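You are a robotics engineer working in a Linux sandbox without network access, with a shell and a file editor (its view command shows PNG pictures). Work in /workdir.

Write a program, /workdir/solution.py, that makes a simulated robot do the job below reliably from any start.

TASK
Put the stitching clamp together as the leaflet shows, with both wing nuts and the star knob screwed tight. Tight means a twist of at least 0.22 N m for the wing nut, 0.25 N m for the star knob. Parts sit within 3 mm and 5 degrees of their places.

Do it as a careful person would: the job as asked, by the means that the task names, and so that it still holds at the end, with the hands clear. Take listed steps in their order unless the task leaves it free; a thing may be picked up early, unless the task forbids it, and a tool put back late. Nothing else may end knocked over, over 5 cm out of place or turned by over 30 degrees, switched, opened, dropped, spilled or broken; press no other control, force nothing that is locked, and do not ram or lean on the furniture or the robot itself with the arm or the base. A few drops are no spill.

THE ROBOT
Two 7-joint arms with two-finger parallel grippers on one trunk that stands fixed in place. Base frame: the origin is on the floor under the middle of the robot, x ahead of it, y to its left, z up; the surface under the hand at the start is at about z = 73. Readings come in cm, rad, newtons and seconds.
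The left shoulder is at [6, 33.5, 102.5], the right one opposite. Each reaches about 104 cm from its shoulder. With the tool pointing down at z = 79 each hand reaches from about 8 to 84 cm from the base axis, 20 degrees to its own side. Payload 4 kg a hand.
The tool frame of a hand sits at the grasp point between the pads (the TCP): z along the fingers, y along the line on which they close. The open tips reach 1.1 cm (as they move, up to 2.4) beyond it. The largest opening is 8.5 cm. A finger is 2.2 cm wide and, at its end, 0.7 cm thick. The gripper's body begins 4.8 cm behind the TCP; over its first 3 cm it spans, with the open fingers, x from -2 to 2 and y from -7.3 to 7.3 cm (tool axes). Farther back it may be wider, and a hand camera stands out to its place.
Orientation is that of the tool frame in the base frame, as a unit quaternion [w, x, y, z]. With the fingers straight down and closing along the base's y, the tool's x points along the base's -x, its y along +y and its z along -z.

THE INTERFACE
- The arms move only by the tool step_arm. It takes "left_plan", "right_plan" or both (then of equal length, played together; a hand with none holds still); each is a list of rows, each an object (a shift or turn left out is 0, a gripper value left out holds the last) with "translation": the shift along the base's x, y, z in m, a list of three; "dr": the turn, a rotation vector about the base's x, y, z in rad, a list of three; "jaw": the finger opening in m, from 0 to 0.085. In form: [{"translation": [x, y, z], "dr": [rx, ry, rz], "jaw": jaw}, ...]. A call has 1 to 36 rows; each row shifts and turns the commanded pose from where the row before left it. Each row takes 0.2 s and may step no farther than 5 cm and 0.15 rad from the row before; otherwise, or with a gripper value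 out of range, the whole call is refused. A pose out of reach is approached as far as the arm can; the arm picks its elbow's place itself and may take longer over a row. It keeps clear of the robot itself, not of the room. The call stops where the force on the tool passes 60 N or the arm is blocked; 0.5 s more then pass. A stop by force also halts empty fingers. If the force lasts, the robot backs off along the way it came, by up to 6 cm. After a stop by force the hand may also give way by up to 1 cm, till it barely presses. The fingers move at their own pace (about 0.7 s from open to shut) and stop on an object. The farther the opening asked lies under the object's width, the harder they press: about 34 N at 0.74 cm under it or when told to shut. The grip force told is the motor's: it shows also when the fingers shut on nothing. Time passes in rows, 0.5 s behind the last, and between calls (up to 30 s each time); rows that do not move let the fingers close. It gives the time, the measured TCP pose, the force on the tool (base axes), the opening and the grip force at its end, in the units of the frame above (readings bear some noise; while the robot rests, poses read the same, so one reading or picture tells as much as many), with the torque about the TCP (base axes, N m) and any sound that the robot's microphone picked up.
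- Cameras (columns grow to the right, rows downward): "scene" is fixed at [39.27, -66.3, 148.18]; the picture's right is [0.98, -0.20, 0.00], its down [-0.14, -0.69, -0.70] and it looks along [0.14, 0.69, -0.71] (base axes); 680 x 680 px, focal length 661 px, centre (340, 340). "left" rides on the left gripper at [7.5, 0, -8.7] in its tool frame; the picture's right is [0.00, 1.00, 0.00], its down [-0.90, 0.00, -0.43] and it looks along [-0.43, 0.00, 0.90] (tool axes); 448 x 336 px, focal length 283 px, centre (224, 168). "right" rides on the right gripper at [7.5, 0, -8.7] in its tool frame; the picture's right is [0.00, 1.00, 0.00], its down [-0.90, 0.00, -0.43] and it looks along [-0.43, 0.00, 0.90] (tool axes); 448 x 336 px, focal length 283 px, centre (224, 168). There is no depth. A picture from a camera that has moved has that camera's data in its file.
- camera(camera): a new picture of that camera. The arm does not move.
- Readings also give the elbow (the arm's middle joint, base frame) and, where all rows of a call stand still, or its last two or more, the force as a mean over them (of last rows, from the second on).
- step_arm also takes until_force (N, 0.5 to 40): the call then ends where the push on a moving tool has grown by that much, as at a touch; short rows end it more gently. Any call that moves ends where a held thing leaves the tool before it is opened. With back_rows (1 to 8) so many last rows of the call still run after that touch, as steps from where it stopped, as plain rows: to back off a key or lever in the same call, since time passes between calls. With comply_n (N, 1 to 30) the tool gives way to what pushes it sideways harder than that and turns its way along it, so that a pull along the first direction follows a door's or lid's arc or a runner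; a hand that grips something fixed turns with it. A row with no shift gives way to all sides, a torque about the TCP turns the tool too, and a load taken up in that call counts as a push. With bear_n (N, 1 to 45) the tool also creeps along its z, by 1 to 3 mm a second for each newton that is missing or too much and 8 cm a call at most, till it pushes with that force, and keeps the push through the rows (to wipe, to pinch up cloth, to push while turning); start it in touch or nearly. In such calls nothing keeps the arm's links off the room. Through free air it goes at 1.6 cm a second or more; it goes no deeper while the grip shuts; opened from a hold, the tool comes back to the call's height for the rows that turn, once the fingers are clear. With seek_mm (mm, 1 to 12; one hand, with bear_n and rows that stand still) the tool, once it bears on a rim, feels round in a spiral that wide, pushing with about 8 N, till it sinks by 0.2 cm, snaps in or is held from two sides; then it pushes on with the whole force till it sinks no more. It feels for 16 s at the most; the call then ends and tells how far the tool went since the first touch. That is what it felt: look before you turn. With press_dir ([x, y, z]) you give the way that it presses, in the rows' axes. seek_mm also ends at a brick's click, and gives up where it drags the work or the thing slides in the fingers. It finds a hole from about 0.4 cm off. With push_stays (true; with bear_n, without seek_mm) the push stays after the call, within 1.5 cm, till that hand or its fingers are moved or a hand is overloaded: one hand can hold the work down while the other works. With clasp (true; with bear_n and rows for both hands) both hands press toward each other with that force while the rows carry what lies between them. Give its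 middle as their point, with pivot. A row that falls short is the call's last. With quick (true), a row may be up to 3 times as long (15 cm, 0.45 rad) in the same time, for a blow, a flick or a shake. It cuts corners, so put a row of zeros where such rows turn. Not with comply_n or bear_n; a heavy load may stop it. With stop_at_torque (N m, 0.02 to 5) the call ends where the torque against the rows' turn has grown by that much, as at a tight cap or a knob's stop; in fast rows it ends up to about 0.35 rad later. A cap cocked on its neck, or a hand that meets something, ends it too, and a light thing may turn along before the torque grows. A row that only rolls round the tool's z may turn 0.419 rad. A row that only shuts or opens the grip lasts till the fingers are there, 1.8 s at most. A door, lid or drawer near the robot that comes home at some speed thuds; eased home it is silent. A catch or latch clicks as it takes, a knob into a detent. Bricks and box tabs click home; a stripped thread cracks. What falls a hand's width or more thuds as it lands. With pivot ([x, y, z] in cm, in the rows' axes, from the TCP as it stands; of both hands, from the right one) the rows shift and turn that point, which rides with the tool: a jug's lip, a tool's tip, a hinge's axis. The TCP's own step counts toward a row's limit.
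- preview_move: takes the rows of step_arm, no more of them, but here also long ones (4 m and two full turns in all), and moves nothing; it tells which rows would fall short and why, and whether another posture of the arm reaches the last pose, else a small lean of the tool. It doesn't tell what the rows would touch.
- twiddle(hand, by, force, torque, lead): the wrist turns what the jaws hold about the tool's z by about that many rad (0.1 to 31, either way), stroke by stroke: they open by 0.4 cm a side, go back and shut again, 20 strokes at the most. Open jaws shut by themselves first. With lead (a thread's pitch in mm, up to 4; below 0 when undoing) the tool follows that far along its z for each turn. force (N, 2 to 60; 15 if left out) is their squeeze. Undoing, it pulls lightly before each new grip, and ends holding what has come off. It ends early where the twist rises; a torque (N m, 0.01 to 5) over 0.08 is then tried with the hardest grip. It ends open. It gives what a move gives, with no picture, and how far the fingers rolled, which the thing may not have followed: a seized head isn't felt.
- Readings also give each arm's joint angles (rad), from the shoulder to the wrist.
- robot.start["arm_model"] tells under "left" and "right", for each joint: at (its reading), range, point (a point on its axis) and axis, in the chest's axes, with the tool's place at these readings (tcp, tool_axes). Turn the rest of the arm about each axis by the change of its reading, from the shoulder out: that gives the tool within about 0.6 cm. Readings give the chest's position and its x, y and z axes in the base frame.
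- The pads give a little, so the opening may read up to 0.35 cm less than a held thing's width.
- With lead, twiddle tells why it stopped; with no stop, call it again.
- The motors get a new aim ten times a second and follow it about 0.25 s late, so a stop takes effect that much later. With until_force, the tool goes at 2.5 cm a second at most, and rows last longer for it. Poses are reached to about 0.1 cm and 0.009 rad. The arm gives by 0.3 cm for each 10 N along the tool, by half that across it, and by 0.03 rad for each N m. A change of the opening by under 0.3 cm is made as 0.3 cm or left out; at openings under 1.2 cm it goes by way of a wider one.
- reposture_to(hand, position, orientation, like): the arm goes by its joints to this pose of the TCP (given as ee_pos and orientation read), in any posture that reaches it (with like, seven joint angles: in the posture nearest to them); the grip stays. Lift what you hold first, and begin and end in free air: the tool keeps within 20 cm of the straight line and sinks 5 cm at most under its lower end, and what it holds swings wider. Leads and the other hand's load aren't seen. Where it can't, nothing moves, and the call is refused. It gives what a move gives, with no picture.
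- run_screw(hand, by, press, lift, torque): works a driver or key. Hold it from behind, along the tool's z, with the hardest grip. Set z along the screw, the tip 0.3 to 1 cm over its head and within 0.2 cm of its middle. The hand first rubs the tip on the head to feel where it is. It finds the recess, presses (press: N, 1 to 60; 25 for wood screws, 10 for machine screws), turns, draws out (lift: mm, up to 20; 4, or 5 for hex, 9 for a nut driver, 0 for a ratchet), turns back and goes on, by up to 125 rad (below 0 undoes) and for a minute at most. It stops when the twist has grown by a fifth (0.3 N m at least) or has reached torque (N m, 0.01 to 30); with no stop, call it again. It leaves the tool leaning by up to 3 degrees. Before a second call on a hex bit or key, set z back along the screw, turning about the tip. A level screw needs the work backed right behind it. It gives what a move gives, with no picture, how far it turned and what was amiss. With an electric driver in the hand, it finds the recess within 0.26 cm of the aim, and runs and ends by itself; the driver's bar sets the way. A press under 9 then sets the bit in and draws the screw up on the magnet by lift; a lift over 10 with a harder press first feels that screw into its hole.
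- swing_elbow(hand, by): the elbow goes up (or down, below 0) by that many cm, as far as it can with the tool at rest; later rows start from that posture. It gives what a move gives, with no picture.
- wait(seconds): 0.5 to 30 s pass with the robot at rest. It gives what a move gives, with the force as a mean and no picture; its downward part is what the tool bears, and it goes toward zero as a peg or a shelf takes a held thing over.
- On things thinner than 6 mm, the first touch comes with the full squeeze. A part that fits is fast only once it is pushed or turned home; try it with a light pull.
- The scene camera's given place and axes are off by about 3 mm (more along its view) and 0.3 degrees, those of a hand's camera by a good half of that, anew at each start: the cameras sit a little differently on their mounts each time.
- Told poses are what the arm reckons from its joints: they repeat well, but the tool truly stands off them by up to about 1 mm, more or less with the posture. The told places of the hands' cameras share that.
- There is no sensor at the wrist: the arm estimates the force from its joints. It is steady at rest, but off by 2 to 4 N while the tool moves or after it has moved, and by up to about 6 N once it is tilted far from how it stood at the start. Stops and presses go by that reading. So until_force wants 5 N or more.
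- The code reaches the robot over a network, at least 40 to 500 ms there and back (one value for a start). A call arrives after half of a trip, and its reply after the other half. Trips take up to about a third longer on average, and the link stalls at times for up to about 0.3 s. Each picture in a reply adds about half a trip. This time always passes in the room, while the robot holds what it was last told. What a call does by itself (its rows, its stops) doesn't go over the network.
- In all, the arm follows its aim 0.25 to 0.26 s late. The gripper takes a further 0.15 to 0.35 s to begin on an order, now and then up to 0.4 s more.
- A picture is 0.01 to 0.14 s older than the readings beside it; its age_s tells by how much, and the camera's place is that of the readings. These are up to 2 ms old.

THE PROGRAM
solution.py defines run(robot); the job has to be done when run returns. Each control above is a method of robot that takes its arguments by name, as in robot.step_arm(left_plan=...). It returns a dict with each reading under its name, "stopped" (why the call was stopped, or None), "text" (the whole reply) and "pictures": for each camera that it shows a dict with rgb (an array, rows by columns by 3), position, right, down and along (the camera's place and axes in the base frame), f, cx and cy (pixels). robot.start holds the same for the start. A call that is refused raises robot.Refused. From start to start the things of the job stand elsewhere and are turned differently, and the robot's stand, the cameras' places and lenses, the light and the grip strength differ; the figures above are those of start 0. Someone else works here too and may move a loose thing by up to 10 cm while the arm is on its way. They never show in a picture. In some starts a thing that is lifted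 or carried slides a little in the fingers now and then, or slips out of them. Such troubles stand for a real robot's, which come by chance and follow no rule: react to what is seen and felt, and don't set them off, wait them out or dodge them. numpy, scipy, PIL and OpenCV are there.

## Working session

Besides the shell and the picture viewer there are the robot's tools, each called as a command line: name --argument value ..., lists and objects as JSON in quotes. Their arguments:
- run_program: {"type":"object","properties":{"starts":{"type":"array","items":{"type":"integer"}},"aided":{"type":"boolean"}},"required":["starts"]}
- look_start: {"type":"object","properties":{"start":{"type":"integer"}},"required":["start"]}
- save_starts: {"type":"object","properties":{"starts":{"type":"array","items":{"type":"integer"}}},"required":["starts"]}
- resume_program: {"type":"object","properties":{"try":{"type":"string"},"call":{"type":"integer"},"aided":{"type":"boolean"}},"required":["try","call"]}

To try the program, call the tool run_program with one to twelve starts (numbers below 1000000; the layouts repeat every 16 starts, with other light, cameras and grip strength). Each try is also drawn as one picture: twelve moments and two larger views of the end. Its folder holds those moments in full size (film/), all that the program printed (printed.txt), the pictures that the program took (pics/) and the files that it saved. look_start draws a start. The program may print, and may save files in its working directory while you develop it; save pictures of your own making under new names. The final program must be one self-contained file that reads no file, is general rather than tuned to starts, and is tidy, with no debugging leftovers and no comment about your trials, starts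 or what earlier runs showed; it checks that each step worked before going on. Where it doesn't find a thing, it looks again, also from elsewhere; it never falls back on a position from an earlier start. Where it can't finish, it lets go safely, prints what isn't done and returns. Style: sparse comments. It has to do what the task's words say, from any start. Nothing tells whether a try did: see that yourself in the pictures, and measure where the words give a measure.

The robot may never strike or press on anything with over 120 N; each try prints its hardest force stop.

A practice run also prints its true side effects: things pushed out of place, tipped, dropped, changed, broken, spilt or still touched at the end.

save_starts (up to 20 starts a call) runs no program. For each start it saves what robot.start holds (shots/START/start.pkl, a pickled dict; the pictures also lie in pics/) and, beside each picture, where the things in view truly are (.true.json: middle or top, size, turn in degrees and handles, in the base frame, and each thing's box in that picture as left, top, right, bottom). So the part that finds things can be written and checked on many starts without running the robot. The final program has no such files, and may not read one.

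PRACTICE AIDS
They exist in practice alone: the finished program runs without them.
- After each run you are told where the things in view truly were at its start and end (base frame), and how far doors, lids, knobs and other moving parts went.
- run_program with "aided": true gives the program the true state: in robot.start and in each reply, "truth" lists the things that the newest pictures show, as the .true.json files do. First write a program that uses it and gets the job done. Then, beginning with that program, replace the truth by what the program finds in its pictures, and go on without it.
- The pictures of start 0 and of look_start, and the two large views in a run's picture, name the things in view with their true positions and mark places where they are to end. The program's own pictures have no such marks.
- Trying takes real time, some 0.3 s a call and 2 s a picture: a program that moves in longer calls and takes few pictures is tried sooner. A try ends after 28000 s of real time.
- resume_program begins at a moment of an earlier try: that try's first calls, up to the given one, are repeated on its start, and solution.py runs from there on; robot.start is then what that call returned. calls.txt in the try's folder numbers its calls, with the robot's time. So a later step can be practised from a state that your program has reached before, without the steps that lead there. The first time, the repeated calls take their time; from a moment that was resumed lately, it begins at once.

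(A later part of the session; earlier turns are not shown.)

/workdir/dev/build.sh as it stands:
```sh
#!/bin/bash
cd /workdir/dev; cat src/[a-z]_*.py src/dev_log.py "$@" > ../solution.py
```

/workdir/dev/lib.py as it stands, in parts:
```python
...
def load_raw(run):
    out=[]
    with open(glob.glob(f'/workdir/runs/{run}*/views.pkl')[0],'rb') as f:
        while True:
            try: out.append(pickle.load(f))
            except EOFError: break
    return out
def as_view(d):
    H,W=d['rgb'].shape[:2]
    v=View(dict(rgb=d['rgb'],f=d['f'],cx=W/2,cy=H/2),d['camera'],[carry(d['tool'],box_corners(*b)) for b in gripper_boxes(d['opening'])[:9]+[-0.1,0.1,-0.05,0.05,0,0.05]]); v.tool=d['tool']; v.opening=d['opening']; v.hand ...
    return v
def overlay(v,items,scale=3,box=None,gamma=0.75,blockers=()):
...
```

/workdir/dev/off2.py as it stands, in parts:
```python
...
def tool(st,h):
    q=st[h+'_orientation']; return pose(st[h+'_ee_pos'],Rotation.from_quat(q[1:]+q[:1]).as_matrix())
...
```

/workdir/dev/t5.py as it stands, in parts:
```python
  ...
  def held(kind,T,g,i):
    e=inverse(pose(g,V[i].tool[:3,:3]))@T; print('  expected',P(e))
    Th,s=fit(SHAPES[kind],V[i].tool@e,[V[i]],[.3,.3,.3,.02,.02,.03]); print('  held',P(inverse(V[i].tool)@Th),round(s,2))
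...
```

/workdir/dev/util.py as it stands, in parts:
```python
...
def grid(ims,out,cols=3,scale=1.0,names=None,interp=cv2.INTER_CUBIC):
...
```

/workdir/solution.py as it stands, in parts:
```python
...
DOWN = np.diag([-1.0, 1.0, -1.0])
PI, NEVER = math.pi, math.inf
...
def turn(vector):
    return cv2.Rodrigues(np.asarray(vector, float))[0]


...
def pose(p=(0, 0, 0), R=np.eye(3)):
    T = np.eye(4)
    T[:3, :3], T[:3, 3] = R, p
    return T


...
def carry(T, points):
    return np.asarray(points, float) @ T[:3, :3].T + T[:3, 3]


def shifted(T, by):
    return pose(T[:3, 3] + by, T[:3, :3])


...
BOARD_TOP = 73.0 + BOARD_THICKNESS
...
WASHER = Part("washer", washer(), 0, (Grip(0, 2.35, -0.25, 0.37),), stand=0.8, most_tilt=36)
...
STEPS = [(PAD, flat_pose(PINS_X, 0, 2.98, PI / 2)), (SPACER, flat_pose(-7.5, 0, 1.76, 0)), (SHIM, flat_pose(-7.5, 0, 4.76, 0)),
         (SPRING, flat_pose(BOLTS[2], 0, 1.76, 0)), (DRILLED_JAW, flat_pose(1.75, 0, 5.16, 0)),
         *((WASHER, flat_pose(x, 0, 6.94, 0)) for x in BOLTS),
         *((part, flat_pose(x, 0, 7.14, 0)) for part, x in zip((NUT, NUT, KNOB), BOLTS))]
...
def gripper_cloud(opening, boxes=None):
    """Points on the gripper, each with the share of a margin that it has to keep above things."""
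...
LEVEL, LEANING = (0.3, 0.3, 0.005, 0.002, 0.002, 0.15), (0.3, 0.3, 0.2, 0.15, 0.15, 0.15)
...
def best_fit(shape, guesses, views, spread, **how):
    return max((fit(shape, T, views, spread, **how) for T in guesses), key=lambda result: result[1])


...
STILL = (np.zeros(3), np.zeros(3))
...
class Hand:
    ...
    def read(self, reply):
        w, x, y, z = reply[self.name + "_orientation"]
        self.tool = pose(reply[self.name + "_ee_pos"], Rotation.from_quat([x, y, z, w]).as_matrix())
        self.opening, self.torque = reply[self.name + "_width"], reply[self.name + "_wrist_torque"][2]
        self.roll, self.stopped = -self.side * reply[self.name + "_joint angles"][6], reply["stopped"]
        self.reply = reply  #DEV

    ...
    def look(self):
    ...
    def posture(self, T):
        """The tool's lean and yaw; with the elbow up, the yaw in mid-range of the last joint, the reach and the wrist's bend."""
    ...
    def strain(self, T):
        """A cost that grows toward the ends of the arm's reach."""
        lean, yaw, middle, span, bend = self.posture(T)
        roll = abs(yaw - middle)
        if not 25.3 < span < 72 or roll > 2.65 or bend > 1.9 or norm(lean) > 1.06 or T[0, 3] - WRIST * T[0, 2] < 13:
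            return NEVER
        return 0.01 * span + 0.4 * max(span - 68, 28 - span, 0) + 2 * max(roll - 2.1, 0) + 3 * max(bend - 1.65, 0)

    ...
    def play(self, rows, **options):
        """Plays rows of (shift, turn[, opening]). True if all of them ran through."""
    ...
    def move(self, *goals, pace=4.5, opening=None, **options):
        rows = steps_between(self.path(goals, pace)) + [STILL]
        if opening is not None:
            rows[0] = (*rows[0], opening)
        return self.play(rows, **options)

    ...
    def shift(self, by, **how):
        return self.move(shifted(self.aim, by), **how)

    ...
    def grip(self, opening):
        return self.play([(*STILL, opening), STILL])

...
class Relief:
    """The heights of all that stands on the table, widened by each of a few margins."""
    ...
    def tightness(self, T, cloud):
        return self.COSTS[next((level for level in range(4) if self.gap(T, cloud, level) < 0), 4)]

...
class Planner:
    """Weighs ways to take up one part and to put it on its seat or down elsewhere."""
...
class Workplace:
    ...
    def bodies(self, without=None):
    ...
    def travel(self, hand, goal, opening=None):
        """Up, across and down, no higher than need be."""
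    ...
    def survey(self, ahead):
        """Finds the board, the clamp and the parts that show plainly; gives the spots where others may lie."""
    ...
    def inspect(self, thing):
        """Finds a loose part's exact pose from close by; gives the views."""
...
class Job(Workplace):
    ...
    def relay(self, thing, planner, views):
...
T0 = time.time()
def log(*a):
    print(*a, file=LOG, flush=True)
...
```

```bash
cd /workdir/dev; cat > e10.py <<'E'

def run(robot):
    job = Job(robot)
    job.survey(0)
    w = [t for t in job.things if t.part is WASHER][0]
    seat = job.base @ STEPS[5][1]
    job.relay(w, Planner(job.hands, WASHER, Relief(job.bodies(w)), seat), job.inspect(w))
    views = job.inspect(w); h = views[0].hand
    def attempt(pitch, back, off, start):
        relief = Relief(job.bodies(w))
        def goal_for(yaw):
            T = pose(w.T[:3,3], turn(Z*yaw) @ turn(Y*pitch) @ DOWN)
            s = -math.copysign(1, T[2,0])
            goal = T @ pose(-np.array([s*(1.1-off) if pitch else 0, 0, 2.36]))
            low = carry(goal, gripper_cloud(start, 2)[:, :3])[:,2].min()
            goal = shifted(goal, Z*(BOARD_TOP+0.3-low))
            at = carry(goal, [s*(1.1-off) if pitch else 0, 0, 2.36])
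            return shifted(goal, (w.T[:3,3]-at)*[1,1,0])
        yaw = min(np.arange(24)*PI/12, key=lambda a: h.strain(goal_for(a)) + relief.tightness(goal_for(a), gripper_cloud(4)) + 0.3*abs(h.posture(goal_for(a)).yaw-h.posture(goal_for(a)).middle))
        job.travel(h, shifted(goal_for(yaw), Z*3), 5.0)
        v = h.look(); guesses=[shifted(w.T,(x,y,0)) for x in (-.5,0,.5) for y in (-.5,0,.5)]
        w.T, share = best_fit(WASHER.shape, guesses, [v], LEVEL)
        if share < 0.5: job.inspect(w); job.travel(h, shifted(goal_for(yaw), Z*3), 5.0)
        goal = goal_for(yaw)
        h.move(goal, opening=start); h.play([STILL]*2)
        h.shift(-Z*0.9, pace=0.07, until_force=5); z0=h.tool[2,3]
        if back: h.shift(Z*back)
        z1=h.tool[2,3]
        h.grip(0); z=h.tool[2,3]; wd=h.opening; h.look()
        h.shift(Z*1.5, pace=0.5); v=h.look()
        ok = h.opening > 1.5
        log("RESULT", f"pitch {pitch} back {back} off {off} start {start} touch {z0-goal[2,3]+0.3:.2f} up {z1-z0:.2f} rise {z-z1:.2f} w {wd} {h.opening}", "OK" if ok else "no", v.number)
        if ok: h.shift(-Z*1.35, pace=0.5)
        h.grip(3.6); h.shift(Z*3)
    variants = [(0,b,0,s) for b in (0,0.08) for s in (2.75,3.2)] + [(p,b,o,3.0) for p in (0.12,0.25,0.5) for b in (0,0.08) for o in (0.05,0.3,0.6)]
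    for v in variants:
        try: attempt(*v)
        except Trouble as t: log("TROUBLE", v, t)
    log("END real", time.time()-T0)
E
./build.sh e10.py; python3 -c "import ast;ast.parse(open('/workdir/solution.py').read())"
```

```text
(no output)
```

run_program --starts '[4,9,3]'

```text
start 4: the program ran to its end; ended at 377 s after 306 calls; force stops 0; side effects: none; picture: runs/017_start4/film.png
truly, at the start (base frame, cm): bolted clamp jaw middle [51.4, 6.3, 78.6], turned -91.0 degrees; spacer block middle [59.9, 34.2, 76.0], turned -76.0 degrees; leather shim middle [47.3, 33.1, 75.5], turned -91.0 degrees; jaw pad middle [38.3, 33.3, 75.5], turned -91.0 degrees; clamp spring middle [33.4, -22.8, 76.2], turned -3.0 degrees; drilled clamp jaw middle [40.4, 6.8, 77.0], turned -91.0 degrees; clamp washer middle [37.5, -15.2, 75.4], turned -91.0 degrees; clamp washer middle [37.4, -20.7, 75.4], turned -91.0 degrees; wing nut middle [43.1, -25.5, 75.5], turned -18.0 degrees; wing nut middle [32.3, -8.3, 75.5], turned -146.0 degrees; star knob middle [59.3, -5.7, 75.7], turned 109.0 degrees; stitching clamp leaflet middle [77.9, -1.8, 86.3], turned -91.0 degrees; stitching clamp work board middle [47.3, 5.6, 74.9], turned -91.0 degrees
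truly, at the end (base frame, cm): bolted clamp jaw middle [51.4, 6.3, 78.6], turned -91.0 degrees; spacer block middle [59.9, 34.2, 76.0], turned -76.0 degrees; leather shim middle [47.3, 33.1, 75.5], turned -91.0 degrees; jaw pad middle [38.3, 33.3, 75.5], turned -91.0 degrees; drilled clamp jaw middle [40.4, 6.8, 77.0], turned -91.0 degrees; clamp washer middle [45.3, -16.0, 74.6], turned -113.0 degrees; wing nut middle [43.1, -25.5, 75.5], turned -18.0 degrees; wing nut middle [32.3, -8.3, 75.5], turned -146.0 degrees; stitching clamp work board middle [47.3, 5.6, 74.9], turned -91.0 degrees; stitching clamp leaflet middle [77.9, -1.8, 86.3], turned -91.0 degrees

start 9: the program ran to its end; ended at 421 s after 311 calls; force stops 0; side effects: none; picture: runs/017_start9/film.png
truly, at the start (base frame, cm): bolted clamp jaw middle [44.3, -8.6, 78.6], turned 85.0 degrees; spacer block middle [49.8, 23.4, 76.0], turned 14.0 degrees; leather shim middle [37.0, 17.1, 75.5], turned -90.0 degrees; jaw pad middle [28.0, 17.1, 75.5], turned -90.0 degrees; clamp spring middle [50.4, -42.6, 76.2], turned -159.0 degrees; drilled clamp jaw middle [30.5, -9.4, 77.0], turned -90.0 degrees; clamp washer middle [28.0, -31.4, 75.4], turned -90.0 degrees; clamp washer middle [28.0, -36.9, 75.4], turned -90.0 degrees; clamp washer middle [28.0, -42.4, 75.4], turned -90.0 degrees; wing nut middle [32.5, -34.8, 75.5], turned -175.0 degrees; wing nut middle [44.9, -29.5, 75.5], turned 176.0 degrees; star knob middle [34.2, -40.4, 75.7], turned -28.0 degrees; stitching clamp work board middle [37.5, -10.4, 74.9], turned -90.0 degrees; stitching clamp leaflet middle [64.5, -21.5, 86.3], turned -91.0 degrees
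truly, at the end (base frame, cm): bolted clamp jaw middle [44.3, -8.6, 78.6], turned 85.0 degrees; spacer block middle [49.8, 23.4, 76.0], turned 14.0 degrees; leather shim middle [37.0, 17.1, 75.5], turned -90.0 degrees; jaw pad middle [28.0, 17.1, 75.5], turned -90.0 degrees; clamp spring middle [50.4, -42.6, 76.2], turned -159.0 degrees; drilled clamp jaw middle [30.5, -9.4, 77.0], turned -90.0 degrees; clamp washer middle [28.0, -31.4, 75.4], turned -90.0 degrees; clamp washer middle [36.6, -28.6, 74.6], turned 148.0 degrees; clamp washer middle [28.0, -42.4, 75.4], turned -90.0 degrees; wing nut middle [32.5, -34.8, 75.5], turned -175.0 degrees; wing nut middle [44.9, -29.5, 75.5], turned 176.0 degrees; star knob middle [34.2, -40.4, 75.7], turned -28.0 degrees; stitching clamp work board middle [37.5, -10.4, 74.9], turned -90.0 degrees; stitching clamp leaflet middle [64.5, -21.5, 86.3], turned -91.0 degrees

start 3: the program ran to its end; ended at 483 s after 313 calls; force stops 0; side effects: none; picture: runs/017_start3/film.png
truly, at the start (base frame, cm): bolted clamp jaw middle [53.6, 4.7, 78.6], turned 91.0 degrees; spacer block middle [67.6, 40.2, 75.6], turned -105.0 degrees; leather shim middle [50.5, 34.1, 75.5], turned -90.0 degrees; jaw pad middle [41.5, 34.1, 75.5], turned -90.0 degrees; clamp spring middle [54.9, -25.4, 76.2], turned -90.0 degrees; drilled clamp jaw middle [44.1, 7.6, 77.0], turned -90.0 degrees; clamp washer middle [41.7, -14.4, 75.4], turned -90.0 degrees; clamp washer middle [41.7, -19.9, 75.4], turned -90.0 degrees; clamp washer middle [41.7, -25.4, 75.4], turned -90.0 degrees; wing nut middle [66.0, -19.0, 75.5], turned 10.0 degrees; wing nut middle [64.4, 2.6, 75.5], turned -169.0 degrees; star knob middle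 [48.9, -25.3, 75.7], turned -37.0 degrees; stitching clamp work board middle [51.1, 6.6, 74.9], turned -90.0 degrees
truly, at the end (base frame, cm): bolted clamp jaw middle [53.6, 4.7, 78.6], turned 91.0 degrees; spacer block middle [67.6, 40.2, 75.6], turned -105.0 degrees; leather shim middle [50.5, 34.1, 75.5], turned -90.0 degrees; jaw pad middle [41.5, 34.1, 75.5], turned -90.0 degrees; clamp spring middle [54.9, -25.4, 76.2], turned -90.0 degrees; drilled clamp jaw middle [44.1, 7.6, 77.0], turned -90.0 degrees; clamp washer middle [41.7, -14.4, 75.4], turned -90.0 degrees; clamp washer middle [41.7, -19.9, 75.4], turned -90.0 degrees; clamp washer middle [48.9, -16.3, 74.6], turned -31.0 degrees; wing nut middle [66.0, -19.0, 75.5], turned 10.0 degrees; wing nut middle [64.4, 2.6, 75.5], turned -169.0 degrees; star knob middle [48.9, -25.3, 75.7], turned -37.0 degrees; stitching clamp work board middle [51.1, 6.6, 74.9], turned -90.0 degrees; stitching clamp leaflet middle [84.1, 5.6, 86.3], turned -93.0 degrees
```

```bash
cd /workdir; grep -hE "RESULT|TROUBLE|END" runs/017_start*/log.txt | sort -s -k3,3n -k5,5n -k7,7n -k9,9n
```

```text
RESULT pitch 0 back 0 off 0 start 2.75 touch 0.06 up 0.00 rise 0.21 w 0.0 0.0 no 17
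RESULT pitch 0 back 0 off 0 start 2.75 touch 0.04 up 0.00 rise 0.22 w 0.0 0.0 no 17
RESULT pitch 0 back 0 off 0 start 2.75 touch 0.01 up 0.00 rise 0.22 w 0.0 0.0 no 17
RESULT pitch 0 back 0 off 0 start 3.2 touch 0.08 up 0.00 rise 0.24 w 0.0 0.0 no 20
RESULT pitch 0 back 0 off 0 start 3.2 touch 0.05 up 0.00 rise 0.23 w 0.0 0.0 no 20
RESULT pitch 0 back 0 off 0 start 3.2 touch 0.04 up 0.00 rise 0.23 w 0.0 0.0 no 20
RESULT pitch 0 back 0.08 off 0 start 2.75 touch 0.06 up 0.10 rise 0.10 w 0.0 0.0 no 23
RESULT pitch 0 back 0.08 off 0 start 2.75 touch 0.04 up 0.10 rise 0.11 w 0.0 0.0 no 23
RESULT pitch 0 back 0.08 off 0 start 2.75 touch 0.01 up 0.12 rise 0.11 w 0.0 0.0 no 23
RESULT pitch 0 back 0.08 off 0 start 3.2 touch 0.05 up 0.14 rise 0.12 w 0.0 0.0 no 26
RESULT pitch 0 back 0.08 off 0 start 3.2 touch 0.05 up 0.09 rise 0.16 w 0.0 0.0 no 26
RESULT pitch 0 back 0.08 off 0 start 3.2 touch 0.04 up 0.10 rise 0.14 w 0.0 0.0 no 26
RESULT pitch 0.12 back 0 off 0.05 start 3.0 touch 0.06 up 0.00 rise 0.21 w 0.0 0.0 no 29
RESULT pitch 0.12 back 0 off 0.05 start 3.0 touch 0.05 up 0.00 rise 0.18 w 0.0 0.0 no 29
RESULT pitch 0.12 back 0 off 0.05 start 3.0 touch 0.02 up 0.00 rise 0.18 w 0.0 0.0 no 29
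RESULT pitch 0.12 back 0 off 0.3 start 3.0 touch 0.06 up 0.00 rise 0.22 w 0.0 0.0 no 32
RESULT pitch 0.12 back 0 off 0.3 start 3.0 touch 0.06 up 0.00 rise 0.09 w 2.27 2.27 OK 32
RESULT pitch 0.12 back 0 off 0.3 start 3.0 touch 0.01 up 0.00 rise 0.09 w 2.24 2.24 OK 32
RESULT pitch 0.12 back 0 off 0.6 start 3.0 touch 0.06 up 0.00 rise 0.07 w 2.27 2.27 OK 35
RESULT pitch 0.12 back 0 off 0.6 start 3.0 touch 0.04 up 0.00 rise 0.05 w 2.23 2.23 OK 35
RESULT pitch 0.12 back 0 off 0.6 start 3.0 touch 0.01 up 0.00 rise 0.06 w 2.24 0.0 no 35
RESULT pitch 0.12 back 0.08 off 0.05 start 3.0 touch 0.04 up 0.15 rise -0.01 w 2.24 2.24 OK 38
RESULT pitch 0.12 back 0.08 off 0.05 start 3.0 touch 0.05 up 0.10 rise 0.01 w 2.2 2.2 OK 38
RESULT pitch 0.12 back 0.08 off 0.05 start 3.0 touch 0.02 up 0.11 rise 0.08 w 0.0 0.0 no 41
RESULT pitch 0.12 back 0.08 off 0.3 start 3.0 touch 0.06 up 0.12 rise 0.11 w 0.0 0.0 no 41
RESULT pitch 0.12 back 0.08 off 0.3 start 3.0 touch 0.05 up 0.09 rise 0.12 w 0.0 0.0 no 41
RESULT pitch 0.12 back 0.08 off 0.3 start 3.0 touch 0.02 up 0.10 rise 0.11 w 0.0 0.0 no 44
RESULT pitch 0.12 back 0.08 off 0.6 start 3.0 touch 0.08 up 0.10 rise 0.12 w 0.0 0.0 no 44
RESULT pitch 0.12 back 0.08 off 0.6 start 3.0 touch 0.06 up 0.09 rise 0.12 w 0.0 0.0 no 44
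RESULT pitch 0.12 back 0.08 off 0.6 start 3.0 touch 0.02 up 0.09 rise 0.13 w 0.0 0.0 no 47
RESULT pitch 0.25 back 0 off 0.05 start 3.0 touch 0.09 up 0.00 rise 0.05 w 2.27 2.27 OK 47
RESULT pitch 0.25 back 0 off 0.05 start 3.0 touch 0.05 up 0.00 rise 0.06 w 2.27 2.27 OK 47
RESULT pitch 0.25 back 0 off 0.05 start 3.0 touch 0.03 up 0.00 rise 0.05 w 2.28 2.28 OK 50
RESULT pitch 0.25 back 0 off 0.3 start 3.0 touch 0.07 up 0.00 rise 0.05 w 2.27 2.27 OK 50
RESULT pitch 0.25 back 0 off 0.3 start 3.0 touch 0.04 up 0.00 rise 0.05 w 2.27 2.27 OK 50
RESULT pitch 0.25 back 0 off 0.3 start 3.0 touch 0.03 up 0.00 rise 0.05 w 2.28 2.28 OK 53
RESULT pitch 0.25 back 0 off 0.6 start 3.0 touch 0.06 up 0.00 rise 0.05 w 2.24 2.24 OK 53
RESULT pitch 0.25 back 0 off 0.6 start 3.0 touch 0.04 up 0.00 rise 0.22 w 0.0 0.0 no 53
RESULT pitch 0.25 back 0 off 0.6 start 3.0 touch 0.02 up 0.00 rise 0.05 w 2.21 0.0 no 56
RESULT pitch 0.25 back 0.08 off 0.05 start 3.0 touch 0.07 up 0.13 rise 0.00 w 2.24 2.24 OK 56
RESULT pitch 0.25 back 0.08 off 0.05 start 3.0 touch 0.02 up 0.13 rise 0.00 w 2.23 2.23 OK 56
RESULT pitch 0.25 back 0.08 off 0.05 start 3.0 touch 0.04 up 0.09 rise 0.08 w 0.0 0.0 no 59
RESULT pitch 0.25 back 0.08 off 0.3 start 3.0 touch 0.07 up 0.12 rise 0.04 w 0.0 0.0 no 59
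RESULT pitch 0.25 back 0.08 off 0.3 start 3.0 touch 0.05 up 0.11 rise 0.00 w 2.2 2.2 OK 59
RESULT pitch 0.25 back 0.08 off 0.3 start 3.0 touch 0.03 up 0.11 rise 0.10 w 0.0 0.0 no 62
RESULT pitch 0.25 back 0.08 off 0.6 start 3.0 touch 0.06 up 0.13 rise 0.09 w 0.0 0.0 no 65
RESULT pitch 0.25 back 0.08 off 0.6 start 3.0 touch 0.06 up 0.10 rise 0.11 w 0.0 0.0 no 62
RESULT pitch 0.25 back 0.08 off 0.6 start 3.0 touch 0.03 up 0.08 rise 0.13 w 0.0 0.0 no 65
RESULT pitch 0.5 back 0 off 0.05 start 3.0 touch 0.08 up 0.00 rise 0.18 w 0.0 0.0 no 68
RESULT pitch 0.5 back 0 off 0.05 start 3.0 touch 0.05 up 0.00 rise 0.16 w 0.0 0.0 no 65
RESULT pitch 0.5 back 0 off 0.05 start 3.0 touch 0.02 up 0.00 rise 0.04 w 2.28 2.28 OK 68
RESULT pitch 0.5 back 0 off 0.3 start 3.0 touch 0.07 up 0.00 rise 0.05 w 2.27 2.27 OK 71
RESULT pitch 0.5 back 0 off 0.3 start 3.0 touch 0.04 up 0.00 rise 0.21 w 0.0 0.0 no 68
RESULT pitch 0.5 back 0 off 0.3 start 3.0 touch 0.03 up 0.00 rise 0.04 w 2.28 2.28 OK 71
RESULT pitch 0.5 back 0 off 0.6 start 3.0 touch 0.06 up 0.00 rise 0.21 w 0.0 0.0 no 74
RESULT pitch 0.5 back 0 off 0.6 start 3.0 touch 0.05 up 0.00 rise 0.19 w 0.0 0.0 no 71
RESULT pitch 0.5 back 0 off 0.6 start 3.0 touch 0.01 up 0.00 rise 0.23 w 0.0 0.0 no 74
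RESULT pitch 0.5 back 0.08 off 0.05 start 3.0 touch 0.07 up 0.09 rise 0.10 w 0.0 0.0 no 77
RESULT pitch 0.5 back 0.08 off 0.05 start 3.0 touch 0.04 up 0.11 rise 0.04 w 0.0 0.0 no 74
RESULT pitch 0.5 back 0.08 off 0.05 start 3.0 touch 0.01 up 0.12 rise 0.12 w 0.0 0.0 no 77
RESULT pitch 0.5 back 0.08 off 0.3 start 3.0 touch 0.06 up 0.09 rise 0.09 w 0.0 0.0 no 80
RESULT pitch 0.5 back 0.08 off 0.3 start 3.0 touch 0.05 up 0.09 rise 0.08 w 0.0 0.0 no 77
RESULT pitch 0.5 back 0.08 off 0.3 start 3.0 touch 0.02 up 0.09 rise 0.13 w 0.0 0.0 no 80
RESULT pitch 0.5 back 0.08 off 0.6 start 3.0 touch 0.07 up 0.09 rise 0.11 w 0.0 0.0 no 83
RESULT pitch 0.5 back 0.08 off 0.6 start 3.0 touch 0.02 up 0.11 rise 0.13 w 0.0 0.0 no 80
RESULT pitch 0.5 back 0.08 off 0.6 start 3.0 touch 0.01 up 0.07 rise 0.13 w 0.0 0.0 no 83
END real 457.61345052719116
END real 478.285875082016
END real 551.8955245018005
```

```bash
cd /workdir; grep -A48 "way spring" runs/015_start12/log.txt | cut -c1-230 | head -62
```

```text
  way spring 1.8 right pitch 0.0 Grip(yaw=0, width=1.38, tips=1.4, spare=0.8, cost=0, along=0, skew=0) 3.4 [63.96 -5.51 76.28 y93.6 t0.0]
      234.4 r n8 [ 39.9  -15.42  82.65] e[ 0.07 -0.07 -0.03] roll -0.22/-0.49 q6 0.64/0.63 ez139 w3.46 0.0 F[ 0.6 -0.9  0.7] Tz-0.09   
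      view 38
  last look [39.81 -15.35 74.46 y-0.0 t0.0] 0.76 79
      236.0 r n2 [ 39.82 -15.33  80.63] e[ 0.01  0.02 -0.05] roll -0.20/-0.49 q6 0.58/0.57 ez138 w3.46 0.1 F[ 0.4 -1.  -0.2] Tz-0.07   
      237.9 r n4 [ 39.83 -15.33  78.27] e[ 0.02  0.02 -0.01] roll -0.18/-0.49 q6 0.51/0.50 ez137 w3.46 0.0 F[0.3 0.1 1.3] Tz-0.16 {'until_force': 10}  
      239.6 r n2 [ 39.83 -15.33  78.28] e[ 0.02  0.02 -0.  ] roll -0.18/-0.49 q6 0.51/0.50 ez137 w1.33 33.9 F[0.4 0.1 1.3] Tz-0.16   
      241.0 r n3 [ 39.85 -15.37  79.25] e[ 0.04 -0.02 -0.03] roll -0.19/-0.49 q6 0.54/0.53 ez137 w1.33 33.6 F[-0.2  0.  -0.6] Tz-0.15   
      244.4 r n12 [60.14 -8.2  87.96] e[ 0.02  0.05 -0.  ] roll 0.83/1.19 q6 1.27/1.18 ez128 w1.33 33.8 F[ 1.4 -1.1  0.7] Tz-0.15   
      view 39
  held [-0.03 0.00 0.00 y0.0 t0.0] 0.53 slid [-0.65 -0.01 -0.64 y-0.1 t6.7] 0.81
      246.4 r n3 [68.13 -7.67 87.95] e[ 0.03  0.06 -0.01] roll 1.00/1.23 q6 1.48/1.42 ez122 w1.33 34.2 F[ 1.4 -0.4 -0.4] Tz-0.21   
      view 40
  held [0.02 0.01 -0.00 y0.0 t0.1] 0.58 slid [-0.65 -0.02 -0.62 y-0.0 t7.1] 0.85
  base [64.29 -10.31 74.50 y93.6 t0.1] 0.75
      248.3 r n3 [63.96 -5.45 88.47] e[0.   0.   0.05] roll 0.91/1.27 q6 1.30/1.23 ez125 w1.33 33.8 F[ 1.2 -1.1  1.1] Tz-0.16   
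      249.5 r n2 [63.98 -5.43 87.45] e[ 0.02  0.02 -0.02] roll 0.91/1.28 q6 1.28/1.21 ez124 w1.33 33.7 F[ 1.2 -1.6  0.6] Tz-0.05   
      251.8 r n8 [63.96 -5.42 86.66] e[0.   0.03 0.02] roll 0.91/1.28 q6 1.26/1.19 ez124 w1.33 32.8 F[ 0.8 -1.6  1. ] Tz0.06 {'until_force': 5}  
  touch depth 0.51
      253.4 r n17 [63.97 -5.4  86.3 ] e[0.01 0.05 5.84] roll 0.91/1.28 q6 1.25/1.19 ez124 w1.33 34.1 F[ 0.4 -0.6  1.4] Tz-0.15 {'until_force': 10} stopped in row 4 (right hand): the force on the tool changed by as much as  
  left to go 5.54
      254.8 r n3 [63.97 -5.42 88.38] e[ 0.   -0.02 -0.04] roll 0.92/1.27 q6 1.30/1.23 ez125 w1.33 33.9 F[ 0.9 -0.4 -1. ] Tz-0.02   
      256.2 r n3 [68.1  -7.7  88.62] e[-0.01 -0.03 -0.  ] roll 1.03/1.32 q6 1.41/1.36 ez122 w1.33 33.6 F[-0.3 -0.7  1.1] Tz-0.11   
      view 41
  held [-0.00 -0.01 -0.00 y0.0 t0.1] 0.8 slid [-0.02 -0.01 -0.00 y-0.0 t0.5] 0.82
      258.3 r n3 [60.12 -8.26 88.62] e[-0.01 -0.07 -0.  ] roll 0.87/1.31 q6 1.20/1.12 ez128 w1.33 33.8 F[2.3 0.  0.8] Tz-0.06   
      view 42
  held [-0.01 0.00 -0.00 y-0.1 t0.1] 0.8 slid [-0.04 0.00 -0.06 y-0.2 t0.1] 0.8
  base [64.31 -10.27 74.53 y93.7 t0.0] 0.76
      260.2 r n3 [63.98 -5.5  88.41] e[ 0.02 -0.09 -0.03] roll 0.93/1.29 q6 1.30/1.24 ez125 w1.33 33.8 F[ 1.  -0.8  1. ] Tz-0.18   
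      261.3 r n2 [63.98 -5.47 87.49] e[ 0.02 -0.06  0.  ] roll 0.93/1.29 q6 1.28/1.22 ez125 w1.33 33.9 F[ 1.2 -0.7  2.9] Tz-0.04   
      262.7 r n3 [63.96 -5.34 87.49] e[0.03 0.   0.  ] roll 0.92/1.28 q6 1.29/1.22 ez124 w1.33 34.0 F[ 1.8 -1.9  1.9] Tz-0.03   
      265.2 r n9 [63.94 -5.4  86.58] e[ 0.01 -0.06 -0.06] roll 0.92/1.28 q6 1.26/1.20 ez124 w1.33 34.0 F[ 1.  -0.6  1.9] Tz-0.06 {'until_force': 5}  
  touch depth 0.61
      266.8 r n17 [63.96 -5.36 86.27] e[ 0.03 -0.02  5.79] roll 0.92/1.28 q6 1.26/1.19 ez124 w1.33 33.7 F[0.8 0.1 2.2] Tz-0.03 {'until_force': 10} stopped in row 4 (right hand): the force on the tool changed by as much as  
  left to go 5.49
      268.2 r n3 [63.96 -5.38 88.48] e[ 0.   -0.02  0.04] roll 0.93/1.27 q6 1.31/1.24 ez125 w1.33 33.6 F[ 1.7 -0.3 -0.7] Tz-0.08   
      269.6 r n3 [68.08 -7.63 88.65] e[-0.04 -0.03  0.01] roll 1.04/1.33 q6 1.40/1.35 ez122 w1.33 33.6 F[ 0.7 -0.3  0.9] Tz-0.09   
      view 43
  held [0.00 -0.00 0.00 y-0.1 t0.1] 0.76 slid [-0.12 -0.00 -0.22 y-0.4 t3.0] 0.8
      271.5 r n3 [60.08 -8.21 88.62] e[-0.06 -0.05 -0.02] roll 0.89/1.32 q6 1.19/1.12 ez128 w1.33 34.2 F[ 0.2 -0.5  1.1] Tz-0.15   
      view 44
  held [0.00 0.00 0.00 y-0.1 t0.1] 0.75 slid [-0.25 -0.00 -0.16 y-0.1 t6.1] 0.8
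  base [64.30 -10.29 74.51 y93.6 t0.1] 0.73
      273.4 r n3 [64.   -5.46 88.36] e[ 0.05 -0.02 -0.07] roll 0.93/1.29 q6 1.29/1.23 ez125 w1.33 33.2 F[ 1.  -0.6  1.4] Tz-0.11   
      274.6 r n2 [63.99 -5.42 87.47] e[ 0.04  0.02 -0.01] roll 0.93/1.29 q6 1.27/1.21 ez125 w1.33 33.6 F[ 0.5 -0.4  1.7] Tz-0.12   
      276.9 r n8 [63.95 -5.41 86.58] e[-0.    0.03 -0.06] roll 0.93/1.29 q6 1.25/1.19 ez124 w1.33 33.3 F[ 0.9 -0.8  2.4] Tz0.02 {'until_force': 5}  
  touch depth 0.6
      278.5 r n17 [63.97 -5.42 86.29] e[0.02 0.02 5.82] roll 0.93/1.29 q6 1.25/1.18 ez124 w1.33 33.7 F[ 0.8 -0.8  2.8] Tz0.07 {'until_force': 10} stopped in row 4 (right hand): the force on the tool changed by as much as  
```

```bash
cd /workdir/dev; export OMP_NUM_THREADS=1 OPENBLAS_NUM_THREADS=1; cat > off16.py <<'E'
from lib import *
R=load_raw('015_start12')
ims=[]
for n in (39,41,43,45):
    v=as_view(R[n]); held=R[n]['held']
    if held is None: ims.append(overlay(v,[],3)[200:900,300:1000]); continue
    ims.append(overlay(v,[('spring',v.tool@held)],5,700)); print(n,held.round(2))
R=load_raw('015_start6')
for n,d in enumerate(R):
    if d['part']=='spring':
        v=as_view(d); ims.append(overlay(v,[('spring',v.tool@d['held'])],5,700)); print(n,d['held'].round(2))
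grid(ims,'/workdir/v/a.png',3)
E
python3 off16.py; grep -h "held \[" /workdir/runs/01[45]*/log.txt | awk '{a=$7; b=$NF; if (b-a>0.05) print}' | head -40
```

```text
39 [[ 1.    0.   -0.01  0.  ]
 [ 0.   -1.    0.    0.  ]
 [-0.01 -0.   -1.    3.82]
 [ 0.    0.    0.    1.  ]]
41 [[ 0.99  0.    0.12 -0.65]
 [ 0.   -1.    0.    0.01]
 [ 0.12 -0.   -0.99  4.46]
 [ 0.    0.    0.    1.  ]]
43 [[ 0.99  0.01  0.12 -0.65]
 [ 0.   -1.    0.    0.01]
 [ 0.12 -0.   -0.99  4.46]
 [ 0.    0.    0.    1.  ]]
57 [[ 0.87 -0.5  -0.    0.07]
 [-0.5  -0.87 -0.    0.  ]
 [-0.    0.   -1.    3.83]
 [ 0.    0.    0.    1.  ]]
58 [[ 0.87 -0.5  -0.    0.07]
 [-0.5  -0.87 -0.    0.  ]
 [-0.    0.   -1.    3.83]
 [ 0.    0.    0.    1.  ]]
  held [-0.00 0.01 -0.02 y0.2 t0.4] 0.64 slid [-0.07 -0.01 -0.13 y-0.1 t0.4] 0.81
  held [-0.01 0.02 -0.02 y0.1 t0.3] 0.64 slid [-0.08 -0.01 -0.13 y-0.1 t0.4] 0.82
  held [-0.02 0.00 0.00 y0.2 t0.1] 0.66 slid [-0.11 0.07 -0.27 y-0.0 t4.5] 0.78
  held [-0.01 0.02 -0.00 y-0.1 t0.2] 0.7 slid [-0.56 0.32 -0.27 y0.5 t7.3] 0.77
  held [0.06 0.02 -0.02 y-0.1 t0.4] 0.55 slid [0.17 0.01 -0.15 y0.1 t0.6] 0.83
  held [0.06 0.04 -0.02 y-0.2 t0.4] 0.61 slid [0.16 0.01 -0.14 y0.1 t0.5] 0.81
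  held [-0.07 -0.02 0.00 y0.1 t0.2] 0.64 slid [-0.09 -0.04 0.01 y0.4 t8.1] 0.74
  held [-0.03 -0.00 -0.01 y-0.1 t0.1] 0.78 slid [-0.07 0.00 -0.07 y-0.0 t0.1] 0.85
  held [-0.03 -0.00 -0.01 y-0.1 t0.1] 0.76 slid [-0.07 0.00 -0.08 y-0.0 t0.1] 0.84
  held [0.00 -0.02 -0.00 y-0.0 t0.0] 0.64 slid [-0.32 0.17 -0.56 y0.1 t7.9] 0.7
  held [-0.02 -0.00 -0.00 y0.0 t0.0] 0.53 slid [-0.25 0.14 -0.34 y0.0 t0.2] 0.68
  held [0.01 0.00 0.00 y0.0 t0.0] 0.55 slid [0.02 -0.00 0.22 y0.5 t9.7] 0.68
  held [0.01 0.01 0.00 y0.0 t0.0] 0.52 slid [0.00 -0.00 0.21 y0.6 t10.7] 0.68
  held [0.02 0.00 0.00 y-0.0 t0.1] 0.63 slid [-0.41 0.00 -0.52 y0.0 t1.1] 0.7
  held [0.00 0.00 -0.00 y0.0 t0.0] 0.7 slid [-0.33 0.01 -0.45 y0.1 t3.3] 0.75
  held [0.01 0.00 0.00 y-0.0 t0.1] 0.67 slid [-0.43 0.00 -0.53 y0.0 t1.2] 0.74
  held [-0.04 -0.04 0.00 y-0.1 t0.2] 0.73 slid [-0.07 -0.08 -0.04 y-0.2 t1.3] 0.78
  held [0.02 0.01 0.00 y0.9 t0.4] 0.45 slid [0.24 0.00 -0.12 y0.2 t0.3] 0.84
  held [-0.01 0.01 -0.00 y0.8 t0.1] 0.36 slid [0.24 0.00 -0.11 y0.1 t0.7] 0.83
  held [-0.02 0.00 -0.00 y0.9 t0.1] 0.36 slid [-0.12 -0.01 -0.37 y-0.2 t0.5] 0.78
  held [-0.03 0.01 -0.00 y0.9 t0.2] 0.31 slid [-0.12 -0.02 -0.36 y0.1 t0.8] 0.76
  held [-0.05 0.01 0.00 y0.3 t0.1] 0.71 slid [-0.15 0.09 -0.29 y-0.1 t4.0] 0.82
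  held [-0.05 0.01 0.00 y0.2 t0.1] 0.7 slid [-0.46 0.27 -0.65 y-0.2 t4.8] 0.77
  held [-0.02 -0.04 -0.00 y-0.3 t0.1] 0.48 slid [-0.09 0.01 -0.26 y0.0 t2.0] 0.82
  held [-0.02 -0.04 -0.00 y-0.4 t0.2] 0.49 slid [-0.09 0.01 -0.26 y-0.0 t1.9] 0.82
  held [-0.07 -0.03 0.02 y0.0 t0.1] 0.75 slid [-0.21 -0.12 -0.12 y0.5 t0.9] 0.82
  held [-0.01 -0.01 0.00 y0.2 t0.2] 0.77 slid [-0.26 -0.16 -0.25 y0.6 t0.4] 0.83
  held [-0.00 -0.01 0.00 y0.2 t0.2] 0.75 slid [-0.25 -0.15 -0.24 y0.5 t0.5] 0.81
  held [-0.01 0.01 0.00 y0.1 t0.1] 0.7 slid [-0.36 0.21 -0.36 y-0.1 t1.5] 0.76
  held [-0.02 0.01 -0.01 y-0.3 t0.1] 0.68 slid [0.08 0.00 -0.10 y-0.0 t0.6] 0.77
  held [-0.02 0.00 -0.02 y-0.2 t0.2] 0.68 slid [0.08 0.00 -0.10 y-0.1 t0.6] 0.79
  held [-0.00 0.01 -0.01 y-0.2 t0.5] 0.74 slid [0.12 0.01 -0.17 y-0.0 t0.2] 0.84
  held [-0.01 0.00 -0.01 y-0.2 t0.5] 0.69 slid [0.14 0.01 -0.21 y0.1 t0.3] 0.8
  held [-0.05 0.03 -0.03 y0.0 t0.3] 0.51 slid [0.04 -0.01 -0.29 y0.0 t0.2] 0.63
  held [-0.05 -0.00 -0.03 y-0.3 t0.1] 0.45 slid [0.06 -0.00 -0.29 y0.1 t0.6] 0.63
  held [-0.03 0.00 0.00 y0.0 t0.0] 0.53 slid [-0.65 -0.01 -0.64 y-0.1 t6.7] 0.81
  held [0.02 0.01 -0.00 y0.0 t0.1] 0.58 slid [-0.65 -0.02 -0.62 y-0.0 t7.1] 0.85
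  held [0.00 0.00 0.00 y-0.1 t0.1] 0.75 slid [-0.25 -0.00 -0.16 y-0.1 t6.1] 0.8
  held [0.07 0.04 -0.00 y0.1 t0.1] 0.64 slid [-0.19 -0.14 -0.56 y0.4 t5.9] 0.72
  held [0.02 0.00 -0.01 y-0.5 t0.4] 0.75 slid [0.13 -0.00 -0.15 y-0.2 t0.2] 0.83
```

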